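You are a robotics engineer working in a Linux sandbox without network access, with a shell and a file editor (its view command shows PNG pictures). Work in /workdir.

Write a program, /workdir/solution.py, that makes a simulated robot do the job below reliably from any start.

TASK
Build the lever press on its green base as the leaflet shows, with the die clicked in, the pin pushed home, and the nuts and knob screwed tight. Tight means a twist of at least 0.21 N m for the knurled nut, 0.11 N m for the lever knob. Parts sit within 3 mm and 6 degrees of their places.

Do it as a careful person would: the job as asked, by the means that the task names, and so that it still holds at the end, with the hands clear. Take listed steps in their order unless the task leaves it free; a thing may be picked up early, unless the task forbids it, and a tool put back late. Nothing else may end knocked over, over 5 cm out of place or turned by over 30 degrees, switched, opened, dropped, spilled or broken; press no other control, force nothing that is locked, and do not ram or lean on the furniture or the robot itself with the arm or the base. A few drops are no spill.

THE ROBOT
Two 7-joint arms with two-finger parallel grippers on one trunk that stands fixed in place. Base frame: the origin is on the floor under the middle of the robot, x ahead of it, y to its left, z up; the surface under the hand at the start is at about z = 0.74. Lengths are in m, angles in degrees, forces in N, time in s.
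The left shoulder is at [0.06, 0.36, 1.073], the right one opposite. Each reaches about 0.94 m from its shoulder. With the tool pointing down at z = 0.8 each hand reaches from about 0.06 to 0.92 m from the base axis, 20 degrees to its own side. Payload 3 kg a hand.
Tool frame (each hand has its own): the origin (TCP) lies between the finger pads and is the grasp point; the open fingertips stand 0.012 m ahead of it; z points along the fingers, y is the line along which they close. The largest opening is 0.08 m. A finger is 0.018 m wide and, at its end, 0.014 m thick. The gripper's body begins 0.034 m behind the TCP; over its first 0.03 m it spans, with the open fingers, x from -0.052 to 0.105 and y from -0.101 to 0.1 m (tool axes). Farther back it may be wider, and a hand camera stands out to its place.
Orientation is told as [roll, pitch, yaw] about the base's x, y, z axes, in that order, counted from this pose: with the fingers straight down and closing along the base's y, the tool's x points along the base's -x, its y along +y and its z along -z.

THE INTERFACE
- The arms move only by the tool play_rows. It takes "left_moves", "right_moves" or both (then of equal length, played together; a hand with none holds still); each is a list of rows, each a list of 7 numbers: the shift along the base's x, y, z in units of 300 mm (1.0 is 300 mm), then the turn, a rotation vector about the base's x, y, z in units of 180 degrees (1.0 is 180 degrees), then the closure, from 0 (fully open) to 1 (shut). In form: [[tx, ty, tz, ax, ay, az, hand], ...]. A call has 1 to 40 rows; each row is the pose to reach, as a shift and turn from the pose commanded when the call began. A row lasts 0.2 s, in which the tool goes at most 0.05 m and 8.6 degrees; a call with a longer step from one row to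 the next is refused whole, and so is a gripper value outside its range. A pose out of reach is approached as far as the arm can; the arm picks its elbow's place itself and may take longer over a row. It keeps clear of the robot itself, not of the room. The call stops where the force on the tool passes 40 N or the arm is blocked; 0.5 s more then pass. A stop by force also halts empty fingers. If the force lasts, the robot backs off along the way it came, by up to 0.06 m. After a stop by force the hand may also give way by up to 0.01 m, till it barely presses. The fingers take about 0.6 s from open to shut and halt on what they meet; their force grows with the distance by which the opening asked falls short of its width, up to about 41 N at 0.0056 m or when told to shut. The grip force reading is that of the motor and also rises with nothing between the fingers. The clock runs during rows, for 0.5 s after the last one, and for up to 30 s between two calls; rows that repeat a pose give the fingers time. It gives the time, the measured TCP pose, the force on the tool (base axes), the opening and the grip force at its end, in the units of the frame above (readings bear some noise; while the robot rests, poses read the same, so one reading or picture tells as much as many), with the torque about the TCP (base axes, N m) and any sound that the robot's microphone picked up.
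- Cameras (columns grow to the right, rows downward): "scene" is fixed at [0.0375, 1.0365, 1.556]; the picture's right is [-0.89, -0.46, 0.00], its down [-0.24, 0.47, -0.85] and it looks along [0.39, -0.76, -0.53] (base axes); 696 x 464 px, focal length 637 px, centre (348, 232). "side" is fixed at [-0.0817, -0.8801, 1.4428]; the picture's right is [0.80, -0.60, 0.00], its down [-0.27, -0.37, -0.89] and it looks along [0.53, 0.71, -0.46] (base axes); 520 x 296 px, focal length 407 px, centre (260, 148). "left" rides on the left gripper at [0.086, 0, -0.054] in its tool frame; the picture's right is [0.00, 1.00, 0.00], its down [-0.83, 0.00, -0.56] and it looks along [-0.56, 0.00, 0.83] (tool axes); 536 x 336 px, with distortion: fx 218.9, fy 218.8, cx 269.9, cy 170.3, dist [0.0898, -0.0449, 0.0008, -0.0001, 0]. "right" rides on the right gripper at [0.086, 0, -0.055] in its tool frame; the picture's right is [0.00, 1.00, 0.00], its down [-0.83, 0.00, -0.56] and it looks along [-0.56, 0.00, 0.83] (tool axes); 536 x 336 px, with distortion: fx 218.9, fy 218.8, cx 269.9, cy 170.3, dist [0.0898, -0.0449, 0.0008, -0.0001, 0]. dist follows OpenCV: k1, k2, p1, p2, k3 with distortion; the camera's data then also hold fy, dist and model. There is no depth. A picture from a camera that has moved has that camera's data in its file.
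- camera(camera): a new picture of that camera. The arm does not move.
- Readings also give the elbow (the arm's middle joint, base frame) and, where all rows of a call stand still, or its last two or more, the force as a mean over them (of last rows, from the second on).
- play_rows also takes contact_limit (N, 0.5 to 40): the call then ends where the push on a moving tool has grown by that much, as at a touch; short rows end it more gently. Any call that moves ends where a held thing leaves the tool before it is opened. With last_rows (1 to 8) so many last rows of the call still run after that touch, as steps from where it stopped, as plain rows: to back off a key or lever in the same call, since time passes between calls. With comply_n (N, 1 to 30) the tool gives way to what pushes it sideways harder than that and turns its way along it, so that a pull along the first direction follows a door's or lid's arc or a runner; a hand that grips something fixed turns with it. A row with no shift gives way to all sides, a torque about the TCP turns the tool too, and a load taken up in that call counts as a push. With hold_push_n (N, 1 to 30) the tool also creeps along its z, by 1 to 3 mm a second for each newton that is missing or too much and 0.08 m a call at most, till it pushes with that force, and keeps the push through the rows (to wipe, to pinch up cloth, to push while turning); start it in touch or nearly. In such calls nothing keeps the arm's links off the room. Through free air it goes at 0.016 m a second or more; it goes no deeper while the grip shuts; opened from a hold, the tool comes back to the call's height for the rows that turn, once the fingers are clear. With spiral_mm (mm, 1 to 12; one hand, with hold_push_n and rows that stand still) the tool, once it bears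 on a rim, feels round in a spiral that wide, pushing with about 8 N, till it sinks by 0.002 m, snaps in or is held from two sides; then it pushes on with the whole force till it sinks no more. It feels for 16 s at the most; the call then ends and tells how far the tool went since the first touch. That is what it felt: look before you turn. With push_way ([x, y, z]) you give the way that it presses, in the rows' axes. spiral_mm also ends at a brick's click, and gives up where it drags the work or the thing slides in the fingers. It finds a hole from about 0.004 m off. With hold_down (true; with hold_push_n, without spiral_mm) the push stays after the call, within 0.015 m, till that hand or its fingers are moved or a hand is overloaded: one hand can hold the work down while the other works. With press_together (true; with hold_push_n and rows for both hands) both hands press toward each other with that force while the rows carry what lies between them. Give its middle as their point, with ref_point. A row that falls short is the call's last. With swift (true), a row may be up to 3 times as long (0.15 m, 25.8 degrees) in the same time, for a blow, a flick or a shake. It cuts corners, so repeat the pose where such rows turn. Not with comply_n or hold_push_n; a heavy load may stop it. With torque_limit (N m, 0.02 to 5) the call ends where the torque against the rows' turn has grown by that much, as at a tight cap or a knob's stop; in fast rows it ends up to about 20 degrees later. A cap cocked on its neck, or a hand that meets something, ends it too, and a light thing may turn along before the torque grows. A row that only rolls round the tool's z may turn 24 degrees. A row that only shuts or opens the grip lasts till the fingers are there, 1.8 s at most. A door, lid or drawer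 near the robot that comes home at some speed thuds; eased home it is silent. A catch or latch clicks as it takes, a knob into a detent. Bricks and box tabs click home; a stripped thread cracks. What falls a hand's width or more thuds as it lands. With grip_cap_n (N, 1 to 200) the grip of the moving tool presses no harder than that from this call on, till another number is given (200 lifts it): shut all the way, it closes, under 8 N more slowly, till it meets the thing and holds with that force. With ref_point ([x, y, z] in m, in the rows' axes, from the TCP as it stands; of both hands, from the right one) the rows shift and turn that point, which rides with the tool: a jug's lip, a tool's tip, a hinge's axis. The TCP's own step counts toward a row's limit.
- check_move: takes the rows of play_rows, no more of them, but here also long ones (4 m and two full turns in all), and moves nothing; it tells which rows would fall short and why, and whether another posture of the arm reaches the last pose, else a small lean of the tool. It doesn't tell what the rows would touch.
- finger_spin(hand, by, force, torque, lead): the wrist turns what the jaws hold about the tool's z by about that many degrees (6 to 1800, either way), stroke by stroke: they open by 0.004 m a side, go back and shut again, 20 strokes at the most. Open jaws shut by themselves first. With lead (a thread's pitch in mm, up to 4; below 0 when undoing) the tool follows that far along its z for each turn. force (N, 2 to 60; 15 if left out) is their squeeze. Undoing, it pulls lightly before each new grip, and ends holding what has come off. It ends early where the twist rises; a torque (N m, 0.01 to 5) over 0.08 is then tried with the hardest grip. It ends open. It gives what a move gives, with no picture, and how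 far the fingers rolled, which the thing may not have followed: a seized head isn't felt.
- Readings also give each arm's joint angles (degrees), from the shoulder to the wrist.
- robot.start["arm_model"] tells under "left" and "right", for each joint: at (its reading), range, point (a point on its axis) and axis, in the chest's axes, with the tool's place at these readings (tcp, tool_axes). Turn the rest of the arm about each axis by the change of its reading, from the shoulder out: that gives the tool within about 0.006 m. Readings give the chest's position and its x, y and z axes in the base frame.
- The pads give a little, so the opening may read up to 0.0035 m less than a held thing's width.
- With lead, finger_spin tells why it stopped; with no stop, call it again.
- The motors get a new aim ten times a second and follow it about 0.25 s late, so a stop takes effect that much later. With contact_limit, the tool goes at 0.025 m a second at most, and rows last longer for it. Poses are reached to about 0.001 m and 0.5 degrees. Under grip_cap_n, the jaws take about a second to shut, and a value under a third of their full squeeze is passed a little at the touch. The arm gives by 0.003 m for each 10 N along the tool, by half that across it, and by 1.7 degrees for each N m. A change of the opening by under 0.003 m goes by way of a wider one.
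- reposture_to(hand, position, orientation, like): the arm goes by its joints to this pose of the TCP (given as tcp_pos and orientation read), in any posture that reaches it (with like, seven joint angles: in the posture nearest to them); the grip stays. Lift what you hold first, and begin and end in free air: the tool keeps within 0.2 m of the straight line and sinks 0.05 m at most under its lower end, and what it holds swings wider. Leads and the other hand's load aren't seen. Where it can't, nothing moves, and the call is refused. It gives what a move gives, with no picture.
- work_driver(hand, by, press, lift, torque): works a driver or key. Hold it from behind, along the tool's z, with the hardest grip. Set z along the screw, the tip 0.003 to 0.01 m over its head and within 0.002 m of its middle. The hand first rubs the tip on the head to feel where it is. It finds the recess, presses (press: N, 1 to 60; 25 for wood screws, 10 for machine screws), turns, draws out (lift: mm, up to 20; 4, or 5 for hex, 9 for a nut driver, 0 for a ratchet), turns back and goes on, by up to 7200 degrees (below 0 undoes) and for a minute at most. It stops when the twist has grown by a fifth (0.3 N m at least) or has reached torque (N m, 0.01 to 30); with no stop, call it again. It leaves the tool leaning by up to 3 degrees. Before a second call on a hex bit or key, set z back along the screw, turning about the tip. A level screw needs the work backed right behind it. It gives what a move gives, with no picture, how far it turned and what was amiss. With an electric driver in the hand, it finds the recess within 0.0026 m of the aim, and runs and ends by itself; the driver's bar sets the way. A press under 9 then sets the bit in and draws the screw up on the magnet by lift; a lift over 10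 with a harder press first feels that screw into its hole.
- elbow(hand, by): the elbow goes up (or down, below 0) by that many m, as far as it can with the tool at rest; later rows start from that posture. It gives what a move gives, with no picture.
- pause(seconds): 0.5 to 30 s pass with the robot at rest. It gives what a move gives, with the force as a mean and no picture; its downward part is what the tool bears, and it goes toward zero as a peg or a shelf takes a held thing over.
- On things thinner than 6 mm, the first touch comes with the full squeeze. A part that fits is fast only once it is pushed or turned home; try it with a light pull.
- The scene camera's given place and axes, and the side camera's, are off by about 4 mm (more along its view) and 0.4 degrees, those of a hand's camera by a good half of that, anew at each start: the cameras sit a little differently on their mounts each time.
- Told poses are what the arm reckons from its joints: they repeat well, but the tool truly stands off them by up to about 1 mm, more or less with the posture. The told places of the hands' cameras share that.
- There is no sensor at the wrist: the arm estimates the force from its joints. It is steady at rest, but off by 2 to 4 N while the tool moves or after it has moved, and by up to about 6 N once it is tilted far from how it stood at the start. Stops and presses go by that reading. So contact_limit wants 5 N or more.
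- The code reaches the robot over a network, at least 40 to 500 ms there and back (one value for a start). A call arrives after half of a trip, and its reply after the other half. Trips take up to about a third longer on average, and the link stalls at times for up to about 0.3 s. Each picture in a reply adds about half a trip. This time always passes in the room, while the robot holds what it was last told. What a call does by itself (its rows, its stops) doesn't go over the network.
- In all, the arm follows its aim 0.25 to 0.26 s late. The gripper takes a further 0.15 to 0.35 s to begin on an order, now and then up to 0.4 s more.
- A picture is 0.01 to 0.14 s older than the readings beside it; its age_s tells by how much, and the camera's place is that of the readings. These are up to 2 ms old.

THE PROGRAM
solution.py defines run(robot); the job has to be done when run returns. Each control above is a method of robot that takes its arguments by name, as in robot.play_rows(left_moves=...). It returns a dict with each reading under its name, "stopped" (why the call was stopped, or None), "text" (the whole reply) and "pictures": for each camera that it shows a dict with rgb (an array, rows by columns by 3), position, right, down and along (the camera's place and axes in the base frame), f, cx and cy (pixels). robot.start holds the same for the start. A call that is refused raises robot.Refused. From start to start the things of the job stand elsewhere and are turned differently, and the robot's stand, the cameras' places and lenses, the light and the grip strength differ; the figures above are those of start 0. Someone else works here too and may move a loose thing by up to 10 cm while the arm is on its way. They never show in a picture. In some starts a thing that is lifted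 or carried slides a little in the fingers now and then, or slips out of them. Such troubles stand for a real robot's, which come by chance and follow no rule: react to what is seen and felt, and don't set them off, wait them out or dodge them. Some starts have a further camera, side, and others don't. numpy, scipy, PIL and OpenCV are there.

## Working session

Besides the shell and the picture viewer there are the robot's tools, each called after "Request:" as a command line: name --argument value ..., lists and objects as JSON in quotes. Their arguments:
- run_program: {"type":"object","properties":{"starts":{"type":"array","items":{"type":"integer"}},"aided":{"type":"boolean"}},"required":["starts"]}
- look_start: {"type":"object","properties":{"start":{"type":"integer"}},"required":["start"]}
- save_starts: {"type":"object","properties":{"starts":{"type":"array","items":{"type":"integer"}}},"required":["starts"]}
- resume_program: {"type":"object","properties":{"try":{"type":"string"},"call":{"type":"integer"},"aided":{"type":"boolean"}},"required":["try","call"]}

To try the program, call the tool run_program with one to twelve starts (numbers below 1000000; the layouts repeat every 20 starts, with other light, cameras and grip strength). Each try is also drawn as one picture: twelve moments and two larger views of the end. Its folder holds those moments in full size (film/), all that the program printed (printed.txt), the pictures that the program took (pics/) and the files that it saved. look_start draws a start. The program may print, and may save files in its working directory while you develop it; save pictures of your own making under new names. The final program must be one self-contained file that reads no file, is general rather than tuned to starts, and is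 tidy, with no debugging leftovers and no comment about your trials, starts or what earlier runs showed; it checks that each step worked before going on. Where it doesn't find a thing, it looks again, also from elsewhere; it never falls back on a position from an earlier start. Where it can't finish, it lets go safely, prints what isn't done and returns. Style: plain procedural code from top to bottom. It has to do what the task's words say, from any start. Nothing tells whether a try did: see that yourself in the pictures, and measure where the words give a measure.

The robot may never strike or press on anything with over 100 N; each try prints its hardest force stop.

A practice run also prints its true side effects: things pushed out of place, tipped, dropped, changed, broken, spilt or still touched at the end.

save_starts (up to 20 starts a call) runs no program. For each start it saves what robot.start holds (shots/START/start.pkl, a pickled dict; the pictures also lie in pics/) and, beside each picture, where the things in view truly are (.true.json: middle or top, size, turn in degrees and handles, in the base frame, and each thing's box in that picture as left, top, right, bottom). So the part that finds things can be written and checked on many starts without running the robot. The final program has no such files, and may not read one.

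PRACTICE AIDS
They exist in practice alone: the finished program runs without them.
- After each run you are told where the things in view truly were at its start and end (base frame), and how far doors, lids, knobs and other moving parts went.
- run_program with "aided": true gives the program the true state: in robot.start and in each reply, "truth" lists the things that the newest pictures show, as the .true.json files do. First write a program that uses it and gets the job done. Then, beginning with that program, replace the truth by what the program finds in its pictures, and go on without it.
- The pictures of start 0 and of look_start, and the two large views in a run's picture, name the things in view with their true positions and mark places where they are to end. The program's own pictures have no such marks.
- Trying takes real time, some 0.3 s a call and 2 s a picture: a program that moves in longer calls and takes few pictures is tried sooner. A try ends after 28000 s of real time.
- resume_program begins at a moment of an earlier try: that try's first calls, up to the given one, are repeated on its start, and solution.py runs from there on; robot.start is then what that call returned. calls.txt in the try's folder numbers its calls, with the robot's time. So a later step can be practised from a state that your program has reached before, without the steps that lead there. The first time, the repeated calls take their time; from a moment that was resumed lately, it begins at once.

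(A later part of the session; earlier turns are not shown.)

Request:
run_program --starts '[0,1]' --aided true

```text
start 0: the program ran to its end; ended at 1317 s after 924 calls; force stops 0; side effects: press knob is still touched; picture: runs/017_start0/film.png
truly, at the start (base frame, m): spring seat middle [0.776, 0.101, 0.744], turned -143.0 degrees; return spring middle [0.511, 0.308, 0.757], turned 117.0 degrees; rubber buffer middle [0.734, -0.003, 0.746], turned -145.0 degrees; thick washer middle [0.475, -0.102, 0.76], turned -79.0 degrees; spring seat middle [0.53, 0.254, 0.744], turned -9.0 degrees; return spring middle [0.725, 0.373, 0.757], turned 179.0 degrees; rubber buffer middle [0.681, 0.397, 0.746], turned -180.0 degrees; thick washer middle [0.484, -0.151, 0.76], turned -79.0 degrees; slide bar middle [0.617, 0.288, 0.747], turned -89.0 degrees; punch middle [0.455, 0.135, 0.78], turned -103.0 degrees; press bridge middle [0.61, -0.068, 0.765], turned -13.0 degrees; press lever middle [0.66, -0.229, 0.75], turned -97.0 degrees; pivot pin middle [0.474, 0.045, 0.747], turned -114.0 degrees; nest die middle [0.698, 0.278, 0.75], turned -127.0 degrees; knurled nut middle [0.542, -0.203, 0.748], turned 175.0 degrees; knurled nut middle [0.55, 0.102, 0.748], turned 131.0 degrees
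truly, at the end (base frame, m): spring seat middle [0.645, 0.042, 0.758], turned 175.0 degrees; return spring middle [0.645, 0.041, 0.779], turned 100.0 degrees; rubber buffer middle [0.645, 0.042, 0.816], turned -114.0 degrees; thick washer middle [0.644, 0.138, 0.839], turned -61.0 degrees; spring seat middle [0.645, 0.138, 0.758], turned -20.0 degrees; return spring middle [0.645, 0.138, 0.779], turned 143.0 degrees; rubber buffer middle [0.645, 0.138, 0.816], turned 174.0 degrees; thick washer middle [0.644, 0.042, 0.839], turned -63.0 degrees; slide bar middle [0.645, 0.09, 0.803], turned -90.0 degrees; punch middle [0.645, 0.09, 0.82], turned -109.0 degrees; press bridge middle [0.66, 0.09, 0.848], turned -90.0 degrees; press lever middle [0.634, 0.09, 0.864], turned -90.0 degrees; pivot pin middle [0.678, 0.081, 0.861], turned 166.0 degrees; nest die middle [0.645, 0.09, 0.758], turned -151.0 degrees; knurled nut middle [0.645, 0.042, 0.85], turned 177.0 degrees; knurled nut middle [0.645, 0.138, 0.85], turned 39.0 degrees
#103 Trying again: the seat is not where it was seen
#195 Trying again: the spring slid in the fingers
#215 Trying again: the spring slid in the fingers
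#235 Trying again: the spring slid in the fingers
#257 Trying again: the spring slid in the fingers
#436 Trying again: the washer slid in the fingers
#655 Trying again: the pin slid in the fingers
#675 Trying again: the pin slid in the fingers
#695 Trying again: the pin slid in the fingers
#741 Trying again: the knob slid in the fingers
#763 Trying again: the knob slid in the fingers
#783 Trying again: the knob slid in the fingers
#803 Trying again: the knob slid in the fingers
#823 Trying again: the knob slid in the fingers
#843 Trying again: the knob slid in the fingers
#863 Trying again: the knob slid in the fingers
#883 Trying again: the knob slid in the fingers
#903 Trying again: the knob slid in the fingers
#923 Trying again: the knob slid in the fingers
#923 Stopped: the knob slid in the fingers. Not fitted: knob

start 1: the program ran to its end; ended at 1033 s after 626 calls; force stops 0; side effects: none; picture: runs/017_start1/film.png
truly, at the start (base frame, m): spring seat middle [0.473, 0.119, 0.744], turned -130.0 degrees; return spring middle [0.366, 0.157, 0.757], turned -108.0 degrees; rubber buffer middle [0.458, 0.03, 0.746], turned -56.0 degrees; thick washer middle [0.395, -0.07, 0.76], turned -64.0 degrees; spring seat middle [0.643, 0.161, 0.744], turned -162.0 degrees; return spring middle [0.715, 0.142, 0.757], turned 129.0 degrees; rubber buffer middle [0.576, 0.349, 0.746], turned 78.0 degrees; thick washer middle [0.417, -0.115, 0.76], turned -64.0 degrees; slide bar middle [0.679, 0.286, 0.747], turned 14.0 degrees; punch middle [0.518, 0.213, 0.78], turned -73.0 degrees; press bridge middle [0.687, -0.176, 0.765], turned -176.0 degrees; press lever middle [0.557, -0.299, 0.75], turned -87.0 degrees; pivot pin middle [0.409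, 0.093, 0.747], turned -111.0 degrees; nest die middle [0.422, 0.267, 0.75], turned 154.0 degrees; knurled nut middle [0.679, -0.071, 0.748], turned -161.0 degrees; knurled nut middle [0.39, -0.267, 0.748], turned 7.0 degrees
truly, at the end (base frame, m): spring seat middle [0.595, 0.088, 0.758], turned -124.0 degrees; return spring middle [0.595, -0.007, 0.779], turned -121.0 degrees; rubber buffer middle [0.595, -0.008, 0.816], turned -67.0 degrees; thick washer middle [0.594, 0.088, 0.839], turned -48.0 degrees; spring seat middle [0.595, -0.008, 0.758], turned -146.0 degrees; return spring middle [0.596, 0.087, 0.779], turned 101.0 degrees; rubber buffer middle [0.595, 0.088, 0.816], turned 48.0 degrees; thick washer middle [0.594, -0.008, 0.839], turned -75.0 degrees; slide bar middle [0.595, 0.04, 0.803], turned -90.0 degrees; punch middle [0.595, 0.04, 0.82], turned -84.0 degrees; press bridge middle [0.609, 0.04, 0.848], turned -90.0 degrees; press lever middle [0.583, 0.04, 0.864], turned -91.0 degrees; pivot pin middle [0.628, 0.031, 0.861], turned 166.0 degrees; nest die middle [0.595, 0.04, 0.758], turned 135.0 degrees; knurled nut middle [0.595, -0.008, 0.85], turned 131.0 degrees; knurled nut middle [0.595, 0.088, 0.85], turned -5.0 degrees
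#625 The press is built.
```

```bash
cd /workdir && wc -l src/*.py dev/*.py && ls runs | tail -20
```

```text
  122 src/a_head.py
   86 src/b_kit.py
  162 src/c_vision.py
   47 src/d_calib.py
  113 src/e_find.py
  128 src/f_robot.py
  134 src/g_plan.py
  124 src/h_survey.py
  100 src/i_handle.py
  243 src/j_fit.py
   60 dev/ba.py
    4 dev/build.py
   20 dev/calall.py
    7 dev/cmap.py
   53 dev/dims.py
   26 dev/ex_lib.py
   25 dev/findtest.py
   52 dev/log.py
   40 dev/off.py
   36 dev/p1.py
   18 dev/p2.py
   16 dev/p3.py
   48 dev/pl.py
    3 dev/s0.py
   14 dev/show.py
   35 dev/ut.py
 1716 total
005_start15
005_start16
005_start2
005_start3
005_start4
005_start5
005_start9
006_start0
007_start0
008_start0
009_start0
010_start0
011_start0
012_start0
013_start0
014_start0
015_start0
016_start0
017_start0
017_start1
```

```bash
cd /workdir && cat src/a_head.py src/b_kit.py
```

```text
"""Builds the lever press. Lengths are in mm and angles in degrees; a pose is a 4 x 4 matrix."""
import itertools

import cv2
import numpy as np
from scipy.optimize import least_squares
from scipy.spatial import ConvexHull, KDTree
from scipy.spatial.transform import Rotation

HANDS = ("left", "right")
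SIDE = {"left": 1, "right": -1}
OTHER = {"left": "right", "right": "left"}
UP = np.array([0.0, 0.0, 1.0])


# ---------------------------------------------------------------- poses

def frame(x=0.0, y=0.0, z=0.0, yaw=0.0, pitch=0.0, roll=0.0):
    pose = np.eye(4)
    pose[:3, :3] = Rotation.from_euler("xyz", [roll, pitch, yaw], degrees=True).as_matrix()
    pose[:3, 3] = x, y, z
    return pose


FINGERS_DOWN = frame(pitch=180)
inv = np.linalg.inv


def tool_at(point, yaw=0.0, pitch=0.0, roll=0.0):
    return frame(*point, yaw, pitch, roll) @ FINGERS_DOWN


def apply(pose, points):
    return np.asarray(points, float) @ pose[:3, :3].T + pose[:3, 3]


def shifted(pose, by):
    pose = pose.copy()
    pose[:3, 3] += by
    return pose


def twisted(pose, twist, pivot=None):
    """The pose after a turn (twist[3:]) about the pivot and a shift (twist[:3])."""
    pivot = pose[:3, 3] if pivot is None else pivot
    step = np.eye(4)
    step[:3, :3] = Rotation.from_rotvec(twist[3:], degrees=True).as_matrix()
    step[:3, 3] = pivot - step[:3, :3] @ pivot + twist[:3]
    return step @ pose


def twist_between(start, goal):
    turn = Rotation.from_matrix(goal[:3, :3] @ start[:3, :3].T).as_rotvec(degrees=True)
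    return np.r_[goal[:3, 3] - start[:3, 3], turn]


def size(vector):
    return float(np.linalg.norm(vector))


def yaw_of(pose):
    return float(np.degrees(np.arctan2(-pose[0, 1], pose[1, 1])))


def tilt_of(pose):
    return float(np.degrees(np.arccos(np.clip(pose[2, 2], -1, 1))))


def wrapped(angle):
    return (angle + 180) % 360 - 180


# ---------------------------------------------------------------- shapes
# A shape is a list of convex solids and of marks on their faces. Each carries short pieces of its
# edges as rows: middle (3), extent (3), the normals of the faces on both sides (3 + 3), sharpness.

def edge_pieces(a, b, normal_a, normal_b, sharp):
    count = max(1, round(size(b - a) / 2.0))
    return [np.r_[a + (b - a) * (k + 0.5) / count, (b - a) / count, normal_a, normal_b, sharp]
            for k in range(count)]


def solid(corners, colour=None, crease=0.5):
    corners = np.asarray(corners, float)
    hull = ConvexHull(corners)
    normals = hull.equations[:, :3]
    pieces = []
    for face, neighbours in enumerate(hull.neighbors):
        for k, other in enumerate(neighbours):
            bend = normals[face] @ normals[other]
            if other > face and bend < 0.99999:
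                a, b = corners[np.delete(hull.simplices[face], k)]
                pieces += edge_pieces(a, b, normals[face], normals[other], crease * (bend < 0.8))
    return {"edges": np.array(pieces), "planes": np.unique(hull.equations.round(6), axis=0),
            "corners": corners[hull.vertices], "colour": colour}


def box(xs, ys, zs, colour=None, crease=0.5):
    return solid(list(itertools.product(xs, ys, zs)), colour, crease)


def circle(radius, z, x=0.0, y=0.0, sides=36):
    angles = np.arange(sides) * 2 * np.pi / sides
    return np.c_[x + radius * np.cos(angles), y + radius * np.sin(angles), np.full(sides, z)]


def turned(profile, colour=None, x=0.0, y=0.0, crease=0.5):
    return solid(np.vstack([circle(radius, z, x, y) for radius, z in profile]), colour, crease)


def mark(outline, normal=UP, weight=1.0):
    outline = np.asarray(outline, float)
    pieces = []
    for a, b in zip(outline, np.roll(outline, -1, axis=0)):
        pieces += edge_pieces(a, b, normal, normal, weight)
    return {"edges": np.array(pieces)}


def corners_of(shape):
    return np.vstack([piece["corners"] for piece in shape if "corners" in piece])


# ---------------------------------------------------------------- the hand and the kit

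NOMINAL_MOUNT = frame(86, 0, -55, pitch=-34.23) @ frame(yaw=90)
FINGER = [box((-8.8, 8.8), (0, 15.3), (-6, 9.3)),
          solid([(x, y, z) for x in (-9.5, 9.5) for y, z in ((9.5, -6), (16.5, -6), (19, -23), (27, -23))]),
          box((-10.5, 10.5), (12, 27), (-45, -23))]
FINGER_LINES = [((8.8, 9.65, -5), (8.8, 9.65, 8.3)), ((8.8, 2, 9.4), (8.8, 9, 9.4)),
                ((-7, 8.3, -6), (7, 8.3, -6)), ((8.8, 14.65, -5), (8.8, 14.65, 7.5))]


def ring(outer, inner, foot, top, colour):
    profile = [(outer - 0.4, foot), (outer, foot + 0.4), (outer, top - 0.4), (outer - 0.4, top)]
    return [turned(profile, colour, crease=0), mark(circle(outer - 0.2, top), weight=0.3),
            mark(circle(inner, top)), mark(circle(inner, foot), -UP)]


def cross_hole(x, y, z, radius):
    return mark(circle(radius, y, x, z, 18)[:, [0, 2, 1]], [0, np.sign(y), 0])


POSTS = (48.0, -48.0)
PLATE = [box((-47.85, 47.85), (-79.8, 79.8), (0.8, 14), "green", 0),
         mark([(-42.6, -35.2, 14.7), (-29.3, -35.2, 14.7), (-29.3, 35.2, 14.7), (-42.6, 35.2, 14.7)], weight=2),
         mark(circle(12.6, 14), weight=0.3)]
PLATE += [mark(circle(4.3, 15.4, x, y, 14), weight=0.5) for x in (38, -38) for y in (70, -70)]
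PILLARS = [turned(profile, y=y, crease=0) for y in POSTS
           for profile in ([(6, 14), (6, 82), (5, 83)], [(4, 83), (4, 106.5), (2.8, 108)])]
SHAPES = {
    "base": PLATE + PILLARS,
    "die": ring(12, 9.05, 0.3, 20, "steel")[:3],
    "seat": ring(12.7, 7, -0.5, 8, "brass"),
    "spring": [turned([(9, 1.5), (9, 32.6)], "steel", crease=1), mark(circle(7.2, 32.6))],
    "buffer": ring(11, 6.55, 1.2, 12, "black"),
    "washer": ring(10.85, 4.6, -0.3, 5, "steel"),
    "nut": [turned([(13.45, 5), (13.45, 16)], "brass"), turned([(8, 0), (8, 5)]),
            mark(circle(4.9, 16)), mark(circle(4.9, 0), -UP)],
    "punch": [turned([(7, 24), (7, 66.4)], crease=0), turned([(7, 66.4), (5.55, 68)], "steel", crease=1),
              turned([(4, 0), (5, 1), (5, 24)])],
    "knob": [turned([(11.5, 8), (14.5, 14), (15, 22), (14.2, 28), (8.7, 34.5), (3, 36)], "red", crease=0),
             turned([(8.3, 0), (8.3, 8)], crease=0)],
    "bar": [box((-16, 16), (-66, 66), (0.6, 14), "blue"), mark(circle(5.45, 14))]
    + [mark(circle(6.6, 14, y=y)) for y in POSTS],
    "bridge": [box((-15.9, 15.9), (-66, 66), (0.5, 14), "green", 0.3), box((15, 23), (-14, 14), (0.5, 14), crease=0),
               box((22.1, 45.9), (-13.9, 13.9), (0.5, 31.6), crease=0), mark(circle(7.5, 14))]
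    + [mark(circle(4.5, 14, y=y), weight=2) for y in POSTS]
    + [solid([(x, side * y, z) for x, y, z in itertools.product((22.1, 45.9), (6.5, 13.9), (30, 46.5))]
             + [(x, side * y, 49.5) for x in (24, 45) for y in (8.5, 13.9)], crease=0) for side in (1, -1)]
    + [cross_hole(34, y, 38.6, 3.6) for y in (13.9, -13.9)],
    "lever": [box((-81.1, 58), (-6.1, 6.1), (0.5, 14), "steel"), box((26.3, 32.4), (-9.9, 9.9), (0.5, 14), crease=0),
              box((57.8, 80.9), (-13.9, 13.9), (0.5, 20), "steel"), turned([(2.9, 14), (2.9, 19), (2.1, 20)], x=-72)]
    + [cross_hole(45, y, 7, 3.6) for y in (6.1, -6.1)],
    "pin": [solid(np.vstack([circle(8, y, 0, 7, 6)[:, [0, 2, 1]] for y in (-9.8, 9.8)]), "brass"),
            solid(np.vstack([circle(r, y, 0, 7, 24)[:, [0, 2, 1]] for r, y in ((2.3, 9.8), (2.3, 39), (1.6, 42.4))]),
                  "steel", 0)],
}
STANDS = {"washer": [turned([(20, -18), (20, -11)]), turned([(6, -11), (6, 7)])],
          "punch": [turned([(27, -6), (27, 22)])]}
ROUND = ("die", "seat", "spring", "buffer", "washer", "nut", "punch", "knob")
# How each part lies when it is ready to be taken: its height over the bench.
READY = dict.fromkeys(SHAPES, 0.0) | {"washer": 18.0, "punch": 6.0}
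# Where the TCP holds a part, the tool's yaw and the width between the pads. The first grip is for fitting it.
GRIPS = {
    "die": [((0, 0, 21), 0, 24)], "seat": [((0, 0, 13), 0, 25.4)], "spring": [((0, 0, 26), 0, 18)],
    "buffer": [((0, 0, 13.5), 0, 22)], "washer": [((0, 0, 7), 0, 21.7)], "nut": [((0, 0, 17), 0, 27.4)],
    "punch": [((0, 0, 54), 0, 14)], "knob": [((0, 0, 23), 0, 30)],
    "bar": [((0, y, 15), 90, 32) for y in (0, 22, -22)],
    "bridge": [((34, 0, 40), 0, 28), ((0, 27, 19), 90, 32), ((0, -27, 19), 90, 32)],
    "lever": [((x, 0, 13.5), 0, 12) for x in (12, -10, 45)],
    "pin": [((0, -2, 13), 90, 16)],
}
# The leaflet's steps: the part, its place on the base, the heights of its foot where it enters and where
# it is let go, and the thing that guides it.
STEPS = ([("die", frame(0, 0, 8), 14, 8, "base")]
         + [("seat", frame(0, y, 14), 108, 66, "base") for y in POSTS]
         + [("spring", frame(0, y, 22), 108, 53, "base") for y in POSTS]
         + [("bar", frame(0, 0, 56), 108, 58, "base")]
         + [("buffer", frame(0, y, 70), 108, 71.5, "base") for y in POSTS]
         + [("punch", frame(0, 0, 46), 70, 47, "bar"), ("bridge", frame(0, 0, 83), 114, 83.5, "base")]
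         + [("washer", frame(0, y, 97), 108, 104, "base") for y in POSTS]
         + [("nut", frame(0, y, 102), 109, 109, "base") for y in POSTS]
         + [("lever", frame(-11, 0, 114.3), 133, 115, "bridge"), ("pin", frame(34, -24, 114.3), 114.3, 114.3, "bridge"),
            ("knob", frame(-83, 0, 127), 134, 133, "bridge")])
# The pitch of a thread and the twist to which it is tightened (N m).
THREADS = {"nut": (1.25, 0.36), "knob": (1.0, 0.3)}
```

```bash
cd /workdir && cat src/c_vision.py src/d_calib.py src/e_find.py
```

```text
# ---------------------------------------------------------------- pictures

def project(view, points):
    local = (np.asarray(points, float) - view["pose"][:3, 3]) @ view["pose"][:3, :3]
    depth = np.maximum(local[..., 2], 1e-3)
    x, y = local[..., 0] / depth, local[..., 1] / depth
    k1, k2, p1, p2, k3 = view["dist"]
    r2 = np.minimum(x * x + y * y, 2.5)
    radial = 1 + r2 * (k1 + r2 * (k2 + r2 * k3)) + 2 * np.clip(p1 * y + p2 * x, -0.1, 0.1)
    return np.stack([x * radial + p2 * r2, y * radial + p1 * r2], -1) * view["focal"] + view["centre"]


def finger_mask(view, opening):
    """1 where the picture shows the room, 0 on the fingers and along its border."""
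    mask = np.zeros(view["rgb"].shape[:2], np.uint8)
    mask[1:-1, 1:-1] = 1
    for side, piece in itertools.product((1, -1), FINGER):
        corners = apply(view["tool"], (piece["corners"] + [0, opening / 2, 0]) * [1, side, 1])
        cv2.fillConvexPoly(mask, cv2.convexHull(project(view, corners).round().astype(np.int32)), 0)
    return cv2.erode(mask, np.ones((5, 5), np.uint8)).astype(np.float32)


def make_view(picture, tcp, opening, mount):
    """A hand camera's picture with its pose and its edge map."""
    axes = np.column_stack([picture["right"], picture["down"], picture["along"]])
    tool = frame(*tcp)
    tool[:3, :3] = Rotation.from_matrix(axes).as_matrix() @ NOMINAL_MOUNT[:3, :3].T
    rgb = cv2.GaussianBlur(np.asarray(picture["rgb"], np.float32), (0, 0), 0.6)
    tones = cv2.transform(rgb, np.array([[0.33, 0.34, 0.33], [1.2, -1.2, 0], [-0.7, -0.7, 1.4]]))
    light = cv2.GaussianBlur(tones[..., 0], (0, 0), 6) + 25
    gx = cv2.Scharr(tones, -1, 1, 0) / 32 / light[..., None]
    gy = cv2.Scharr(tones, -1, 0, 1) / 32 / light[..., None]
    xx, yy, xy = (gx * gx).sum(2), (gy * gy).sum(2), (gx * gy).sum(2)
    floor = max(0.03 ** 2, 3 * float(np.median(xx + yy)))
    view = {"tool": tool, "pose": tool @ mount, "rgb": rgb, "tones": tones, "light": light,
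            "slopes": np.dstack([xx - yy, 2 * xy]) / (xx + yy + floor)[..., None],
            "focal": np.array([picture["f"], picture.get("fy", picture["f"])]),
            "centre": np.array([picture["cx"], picture["cy"]]) - 0.5,
            "dist": picture.get("dist", np.zeros(5)), "opening": opening}
    view["mask"] = finger_mask(view, opening)
    return view


def sample(image, pixels, method=cv2.INTER_LINEAR):
    grid = np.clip(pixels, -9, 9999).astype(np.float32)
    if grid.ndim == 2:
        return cv2.remap(image, grid[None], None, method)[0]
    return cv2.remap(image, grid, None, method)


def hidden(shape, points, eye):
    """Which points the shape's solids hide from the eye (all in the shape's frame)."""
    rays = eye - points
    rays /= np.linalg.norm(rays, axis=1, keepdims=True)
    covered = np.zeros(len(points), bool)
    for piece in shape:
        if "planes" in piece:
            height = points @ piece["planes"][:, :3].T + piece["planes"][:, 3] + 0.05
            rate = rays @ piece["planes"][:, :3].T + 1e-12
            enter = np.where(rate < 0, -height / rate, 0).max(1)
            leave = np.where(rate > 0, -height / rate, 1e9).min(1)
            covered |= np.maximum(enter, 0) < leave
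    return covered


def outline(view, shape, pose, others=()):
    """The edges of a shape that a view shows: points, their normals in the picture, weights."""
    eye = apply(inv(pose), view["pose"][:3, 3])
    edges = np.vstack([piece["edges"] for piece in shape])
    sight = eye - edges[:, :3]
    front_a, front_b = (sight * edges[:, 6:9]).sum(1) > 0, (sight * edges[:, 9:12]).sum(1) > 0
    weights = np.where(front_a != front_b, 1.0, edges[:, 12] * front_a)
    edges, weights = edges[weights > 0], weights[weights > 0]
    points = apply(pose, edges[:, :3])
    keep = ~hidden(shape, edges[:, :3], eye)
    for other, place in others:
        keep &= ~hidden(other, apply(inv(place), points), apply(inv(place), view["pose"][:3, 3]))
    pixels = project(view, points)
    along = (project(view, points + 0.01 * edges[:, 3:6] @ pose[:3, :3].T) - pixels) * 100
    length = np.linalg.norm(along, axis=1) + 1e-9
    keep &= sample(view["mask"], pixels) > 0.99
    return points[keep], (along[:, ::-1] * [1, -1] / length[:, None])[keep], (weights * length)[keep]


def agreement(view, pixels, normals):
    """How well the picture's edges run as expected at these pixels, from -1 to 1."""
    doubled = np.c_[normals[:, 0] ** 2 - normals[:, 1] ** 2, 2 * normals[:, 0] * normals[:, 1]]
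    return (sample(view["slopes"], pixels) * doubled).sum(-1)


def edge_offsets(view, pixels, normals, reach):
    """How far along its normal each pixel lies from the likeliest edge, and that edge's strength."""
    steps = np.arange(-reach - 0.75, reach + 0.76, 0.25)
    lines = pixels[:, None] + steps[:, None] * normals[:, None]
    beside = normals[:, None, ::-1] * [0.8, -0.8]
    profile = sum(sample(view["tones"], lines + k * beside, cv2.INTER_CUBIC) for k in (-1, 0, 1)) / 3
    slope = np.linalg.norm(profile[:, 4:] - profile[:, :-4], axis=2)
    slope /= sample(view["light"], pixels)[:, None] + 1
    before, here, after, steps = slope[:, :-2], slope[:, 1:-1], slope[:, 2:], steps[3:-3]
    merit = here * (here >= before) * (here > after) * np.exp(-0.7 * (steps / reach) ** 2)
    best = np.arange(len(pixels)), merit.argmax(1)
    bend = np.minimum(before[best] - 2 * here[best] + after[best], -1e-9)
    offsets = steps[best[1]] + np.clip(0.125 * (before[best] - after[best]) / bend, -0.2, 0.2)
    return offsets, (merit[best] > 0) * here[best] ** 2 / (here[best] ** 2 + 0.05 ** 2)


def shift_grid(reach, step, axes=((1, 0, 0), (0, 1, 0))):
    ticks = np.arange(-reach, reach + 1e-6, step)
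    grid = np.array(list(itertools.product(ticks, repeat=len(axes))))
    return grid[np.linalg.norm(grid, axis=1) <= reach * 1.05] @ np.array(axes, float)


def search(views, shape, poses, shifts=np.zeros((1, 3)), others=()):
    """The best of the poses, each tried with all shifts, and its edge score."""
    best = poses[0], -1.0
    for pose in poses:
        total, weight = np.zeros(len(shifts)), 10.0
        for view in views:
            points, normals, weights = outline(view, shape, pose, others)
            if len(points):
                pixels = project(view, points)
                rates = np.stack([project(view, points + axis) - pixels for axis in np.eye(3)])
                total += agreement(view, pixels + np.tensordot(shifts, rates, 1), normals) @ weights
                weight += weights.sum()
        if total.max() / weight > best[1]:
            best = shifted(pose, shifts[total.argmax()]), total.max() / weight
    return best


def refine(views, shape, pose, freedoms, others=(), reaches=(3, 2, 1.5, 1.5), pivot=None):
    """Fits the pose to the edges. Each freedom is a twist about as large as it is uncertain."""
    start, freedoms = pose, np.asarray(freedoms, float)
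    pivot = pose[:3, 3] if pivot is None else pivot
    amounts = np.zeros(len(freedoms))
    for reach in reaches:
        rows = []
        for view in views:
            points, normals, weights = outline(view, shape, pose, others)
            if len(points):
                pixels = project(view, points)
                offsets, strength = edge_offsets(view, pixels, normals, reach)
                moves = [f[:3] + np.cross(np.radians(f[3:]), points - pivot) for f in freedoms]
                rates = [((project(view, points + m / 100) - pixels) * normals).sum(1) * 100 for m in moves]
                rows.append(np.column_stack(rates + [offsets, weights * strength]))
        if not rows:
            break
        rows = np.vstack(rows)
        rates, offsets, step = rows[:, :-2], rows[:, -2], np.zeros(len(freedoms))
        for scale in (reach, reach / 2, reach / 3, reach / 3):
            trust = rows[:, -1] / (1 + ((offsets - rates @ step) / scale) ** 2) ** 2
            step = np.linalg.solve((rates.T * trust) @ rates + np.eye(len(step)),
                                   (rates.T * trust) @ offsets - amounts)
        amounts += step
        pose = twisted(start, amounts @ freedoms, pivot)
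    return search(views, shape, [pose], others=others)


def freedom(x=0.0, y=0.0, z=0.0, roll=0.0, pitch=0.0, yaw=0.0, axes=np.eye(4)):
    twists = np.diag([x, y, z, roll, pitch, yaw]) @ np.kron(np.eye(2), axes[:3, :3].T)
    return twists[twists.any(1)]


# ---------------------------------------------------------------- calibration

def finger_marks(opening):
    lines = [(np.array(line) + [0, opening / 2, 0]) * [1, side, 1] for line in FINGER_LINES for side in (1, -1)]
    return [mark(line, [1, 0, 0], 0.5) for line in lines]


def mount_from_fingers(views):
    """The camera's place on the hand, told by where its pictures show the fingers."""
    marks = finger_marks(views[0]["opening"])
    views = [dict(view, pose=NOMINAL_MOUNT, mask=np.ones_like(view["mask"])) for view in views]
    pose = search(views, marks, [np.eye(4)], shift_grid(7, 0.7, np.eye(3)))[0]
    pose = refine(views, marks, pose, freedom(3, 3, 3, yaw=0.5, axes=NOMINAL_MOUNT))[0]
    return inv(pose) @ NOMINAL_MOUNT


def calibrate(views, mount, base):
    """Fits the camera's place on the hand and the base's pose to the fingers and the base in the views."""
    marks = finger_marks(views[0]["opening"])

    def unpack(x):
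        return twisted(mount, x[:6]), twisted(base, np.r_[x[6:9], 0, 0, x[9]]), x[10:].reshape(-1, 3)

    def scenes(x):
        camera, place, sags = unpack(x)
        for view, sag in zip(views, sags):
            yield dict(view, pose=camera, mask=np.ones_like(view["mask"])), marks, ()
            yield dict(view, pose=inv(place) @ shifted(view["tool"], sag) @ camera), PLATE, [(PILLARS, np.eye(4))]

    def residuals(x):
        errors = [((project(view, points) - pixels) * normals).sum(1) * weights
                  for (view, _, _), (points, pixels, normals, weights) in zip(scenes(x), found)]
        return np.concatenate(errors + [twist_between(NOMINAL_MOUNT, unpack(x)[0]) * np.repeat([0.03, 0.5], 3),
                                        x[10:] * 0.3])

    x = np.zeros(10 + 3 * len(views))
    for reach in (3, 2, 1.5):
        found = []
        for view, shape, others in scenes(x):
            points, normals, weights = outline(view, shape, np.eye(4), others)
            pixels = project(view, points)
            offsets, strength = edge_offsets(view, pixels, normals, reach)
            found.append((points, pixels + normals * offsets[:, None], normals, 0.07 * np.sqrt(weights * strength)))
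        x = least_squares(residuals, x, loss="cauchy", f_scale=0.035 * reach, max_nfev=8).x
    return unpack(x)[:2]


# ---------------------------------------------------------------- finding things

CELL = 2.0


def rise(value, low, high):
    return np.clip((value - low) / (high - low), 0, 1)


def colour_map(view, colour):
    """For each pixel, how much it looks like the colour when compared with the wood round it."""
    if colour not in view:
        small = cv2.resize(view["rgb"], None, fx=0.25, fy=0.25, interpolation=cv2.INTER_AREA)
        warmth = np.log((small[..., 0] + 8) / (small[..., 2] + 8))
        typical = cv2.medianBlur(small.astype(np.uint8), 13).astype(np.float32)
        wooden = (np.abs(small - typical).max(2) < 14) * (0.002 + rise(warmth, 0.2, 0.6) + rise(small[..., 0], 225, 250))
        wood = cv2.GaussianBlur(np.dstack([small * wooden[..., None], wooden]) + 1e-6, (0, 0), 4)
        wood = cv2.resize(wood[..., :3] / wood[..., 3:], view["rgb"].shape[1::-1])
        ratio = np.log((view["rgb"] + 8) / (wood + 8)).astype(np.float32)
        light, red, blue = ratio.mean(2), ratio[..., 0] - ratio[..., 1], ratio[..., 2] - ratio[..., 1]
        paled = blue / np.maximum(np.log((wood[..., 1] + 8) / (wood[..., 2] + 8)), 0.12)
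        view.update(steel=rise(paled, 0.12, 0.4) * rise(red, -0.5, -0.35) * rise(light, -1.1, -0.7) * rise(red, 0.2, 0),
                    brass=np.maximum(rise(blue, -0.1, -0.3), 0.5 * rise(light, 0.2, 0.4)) * rise(red, 0.5, 0.3),
                    black=rise(light, -0.35, -0.7) * rise(red, -0.55, -0.4) * rise(red, 0.3, 0.1),
                    red=rise(red, 0.2, 0.45), blue=rise(paled, 0.5, 1.1) * rise(red, -0.1, -0.3),
                    green=rise(red, -0.3, -0.45) * rise(paled, 1.3, 0.9),
                    paper=np.log((view["rgb"][..., 2] + 8) / (view["rgb"][..., 0] + 8)))
    return view[colour].astype(np.float32)


def silhouette(size_px, shape, to_pixels):
    image = np.zeros(size_px, np.float32)
    for piece in shape:
        if piece.get("colour") and "corners" in piece:
            cv2.fillConvexPoly(image, cv2.convexHull((to_pixels(piece["corners"]) * 16).astype(np.int32)), 1, shift=4)
    return image


def colour_score(views, shape, pose):
    """How much of the shape has its own colour in the views."""
    total, area = 0.0, 1e-6
    for view, piece in itertools.product(views, shape):
        if piece.get("colour") and in_sight(view, pose[:3, 3]):
            inside = silhouette(view["mask"].shape, [piece], lambda corners: project(view, apply(pose, corners)))
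            total += (inside * view["mask"] * colour_map(view, piece["colour"])).sum()
            area += (inside * view["mask"]).sum()
    return total / area


def in_sight(view, point):
    return sample(view["mask"], project(view, [point]))[0] > 0.99


def best_views(views, point, count=4):
    showing = [view for view in views if in_sight(view, point)]
    return sorted(showing, key=lambda view: size(view["pose"][:3, 3] - point))[:count]


def bench_map(views, colour, places):
    """A colour's likeness at the places, averaged over the views with the nearer ones counting more."""
    total, weight = np.zeros(places.shape[:-1]), 1e-6
    for view in views:
        pixels = project(view, places)
        share = sample(view["mask"], pixels) * (300 / np.linalg.norm(places - view["pose"][:3, 3], axis=-1)) ** 4
        total, weight = total + share * sample(colour_map(view, colour), pixels), weight + share
    return (total / weight).astype(np.float32)


def find(views, shape, rest, round_, corner, far_corner, count):
    """The likeliest poses of a shape that lies as in `rest` somewhere between the corners, with scores."""
    xs, ys = (np.arange(low, high, CELL) for low, high in zip(corner, far_corner))
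    layers = []
    for colour in sorted({piece["colour"] for piece in shape if piece.get("colour")}):
        pieces = [piece for piece in shape if piece.get("colour") == colour]
        heights = apply(rest, pieces[0]["corners"])[:, 2]
        places = np.stack(np.meshgrid(xs, ys, 0.35 * heights.min() + 0.65 * heights.max()), -1)[:, :, 0]
        layers.append((pieces, bench_map(views, colour, places)))
    half = int(np.linalg.norm(apply(rest, corners_of(shape))[:, :2], axis=1).max() / CELL) + 8
    yaws = np.arange(0, 1 if round_ else 360, 6)
    merits = np.zeros((len(yaws), len(ys), len(xs)), np.float32)
    for (k, yaw), (pieces, layer) in itertools.product(enumerate(yaws), layers):
        inside = silhouette((2 * half + 1,) * 2, pieces,
                            lambda corners: apply(frame(yaw=yaw) @ rest, corners)[:, :2] / CELL + half)
        beside = cv2.dilate(inside, np.ones((13, 13))) - cv2.dilate(inside, np.ones((5, 5)))
        merits[k] += cv2.filter2D(layer, -1, inside / inside.sum() - beside / beside.sum()) / len(layers)
    found = []
    while len(found) < count and merits.max() > 0.1:
        k, row, column = np.unravel_index(merits.argmax(), merits.shape)
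        merits[:, max(0, row - half // 2):row + half // 2, max(0, column - half // 2):column + half // 2] = 0
        turns = [0] if round_ else [turn + flip for turn in range(-9, 10, 3) for flip in (0, 180)]
        poses = [frame(xs[column], ys[row], 0, yaws[k] + turn) @ rest for turn in turns]
        near = best_views(views, poses[0][:3, 3])
        pose = search(near, shape, poses, shift_grid(6 + half / 2, 1.2))[0]
        pose, score = refine(near, shape, pose, freedom(2, 2, yaw=0 if round_ else 2))
        found.append((score * rise(colour_score(near, shape, pose), -0.3, 0.4), pose))
    return found


def find_leaflet(views, base):
    """The middle of the leaflet's foot, where the wood behind the base gives way to paper, or None."""
    xs, ys = np.arange(55, 340, CELL), np.arange(-400, 400, CELL)
    paper = bench_map(views, "paper", apply(base, np.stack(np.meshgrid(xs, ys, 0.0), -1)[:, :, 0]))
    steps = np.clip(paper[:, 4:] - paper[:, :-4], -0.4, 0.4) * (paper[:, 4:] != 0)
    best = 0.1, None
    for yaw in np.arange(-25, 25.1, 0.5):
        line = np.zeros((209, 101), np.float32)
        line[np.arange(209), np.round(50 - np.tan(np.radians(yaw)) * np.arange(-104, 105)).astype(int)] = 1 / 209
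        _, merit, _, (column, row) = cv2.minMaxLoc(cv2.filter2D(steps, -1, line, borderType=cv2.BORDER_CONSTANT))
        if merit > best[0]:
            best = merit, base @ frame(xs[column + 2], ys[row], 0, yaw)
    return best[1]
```

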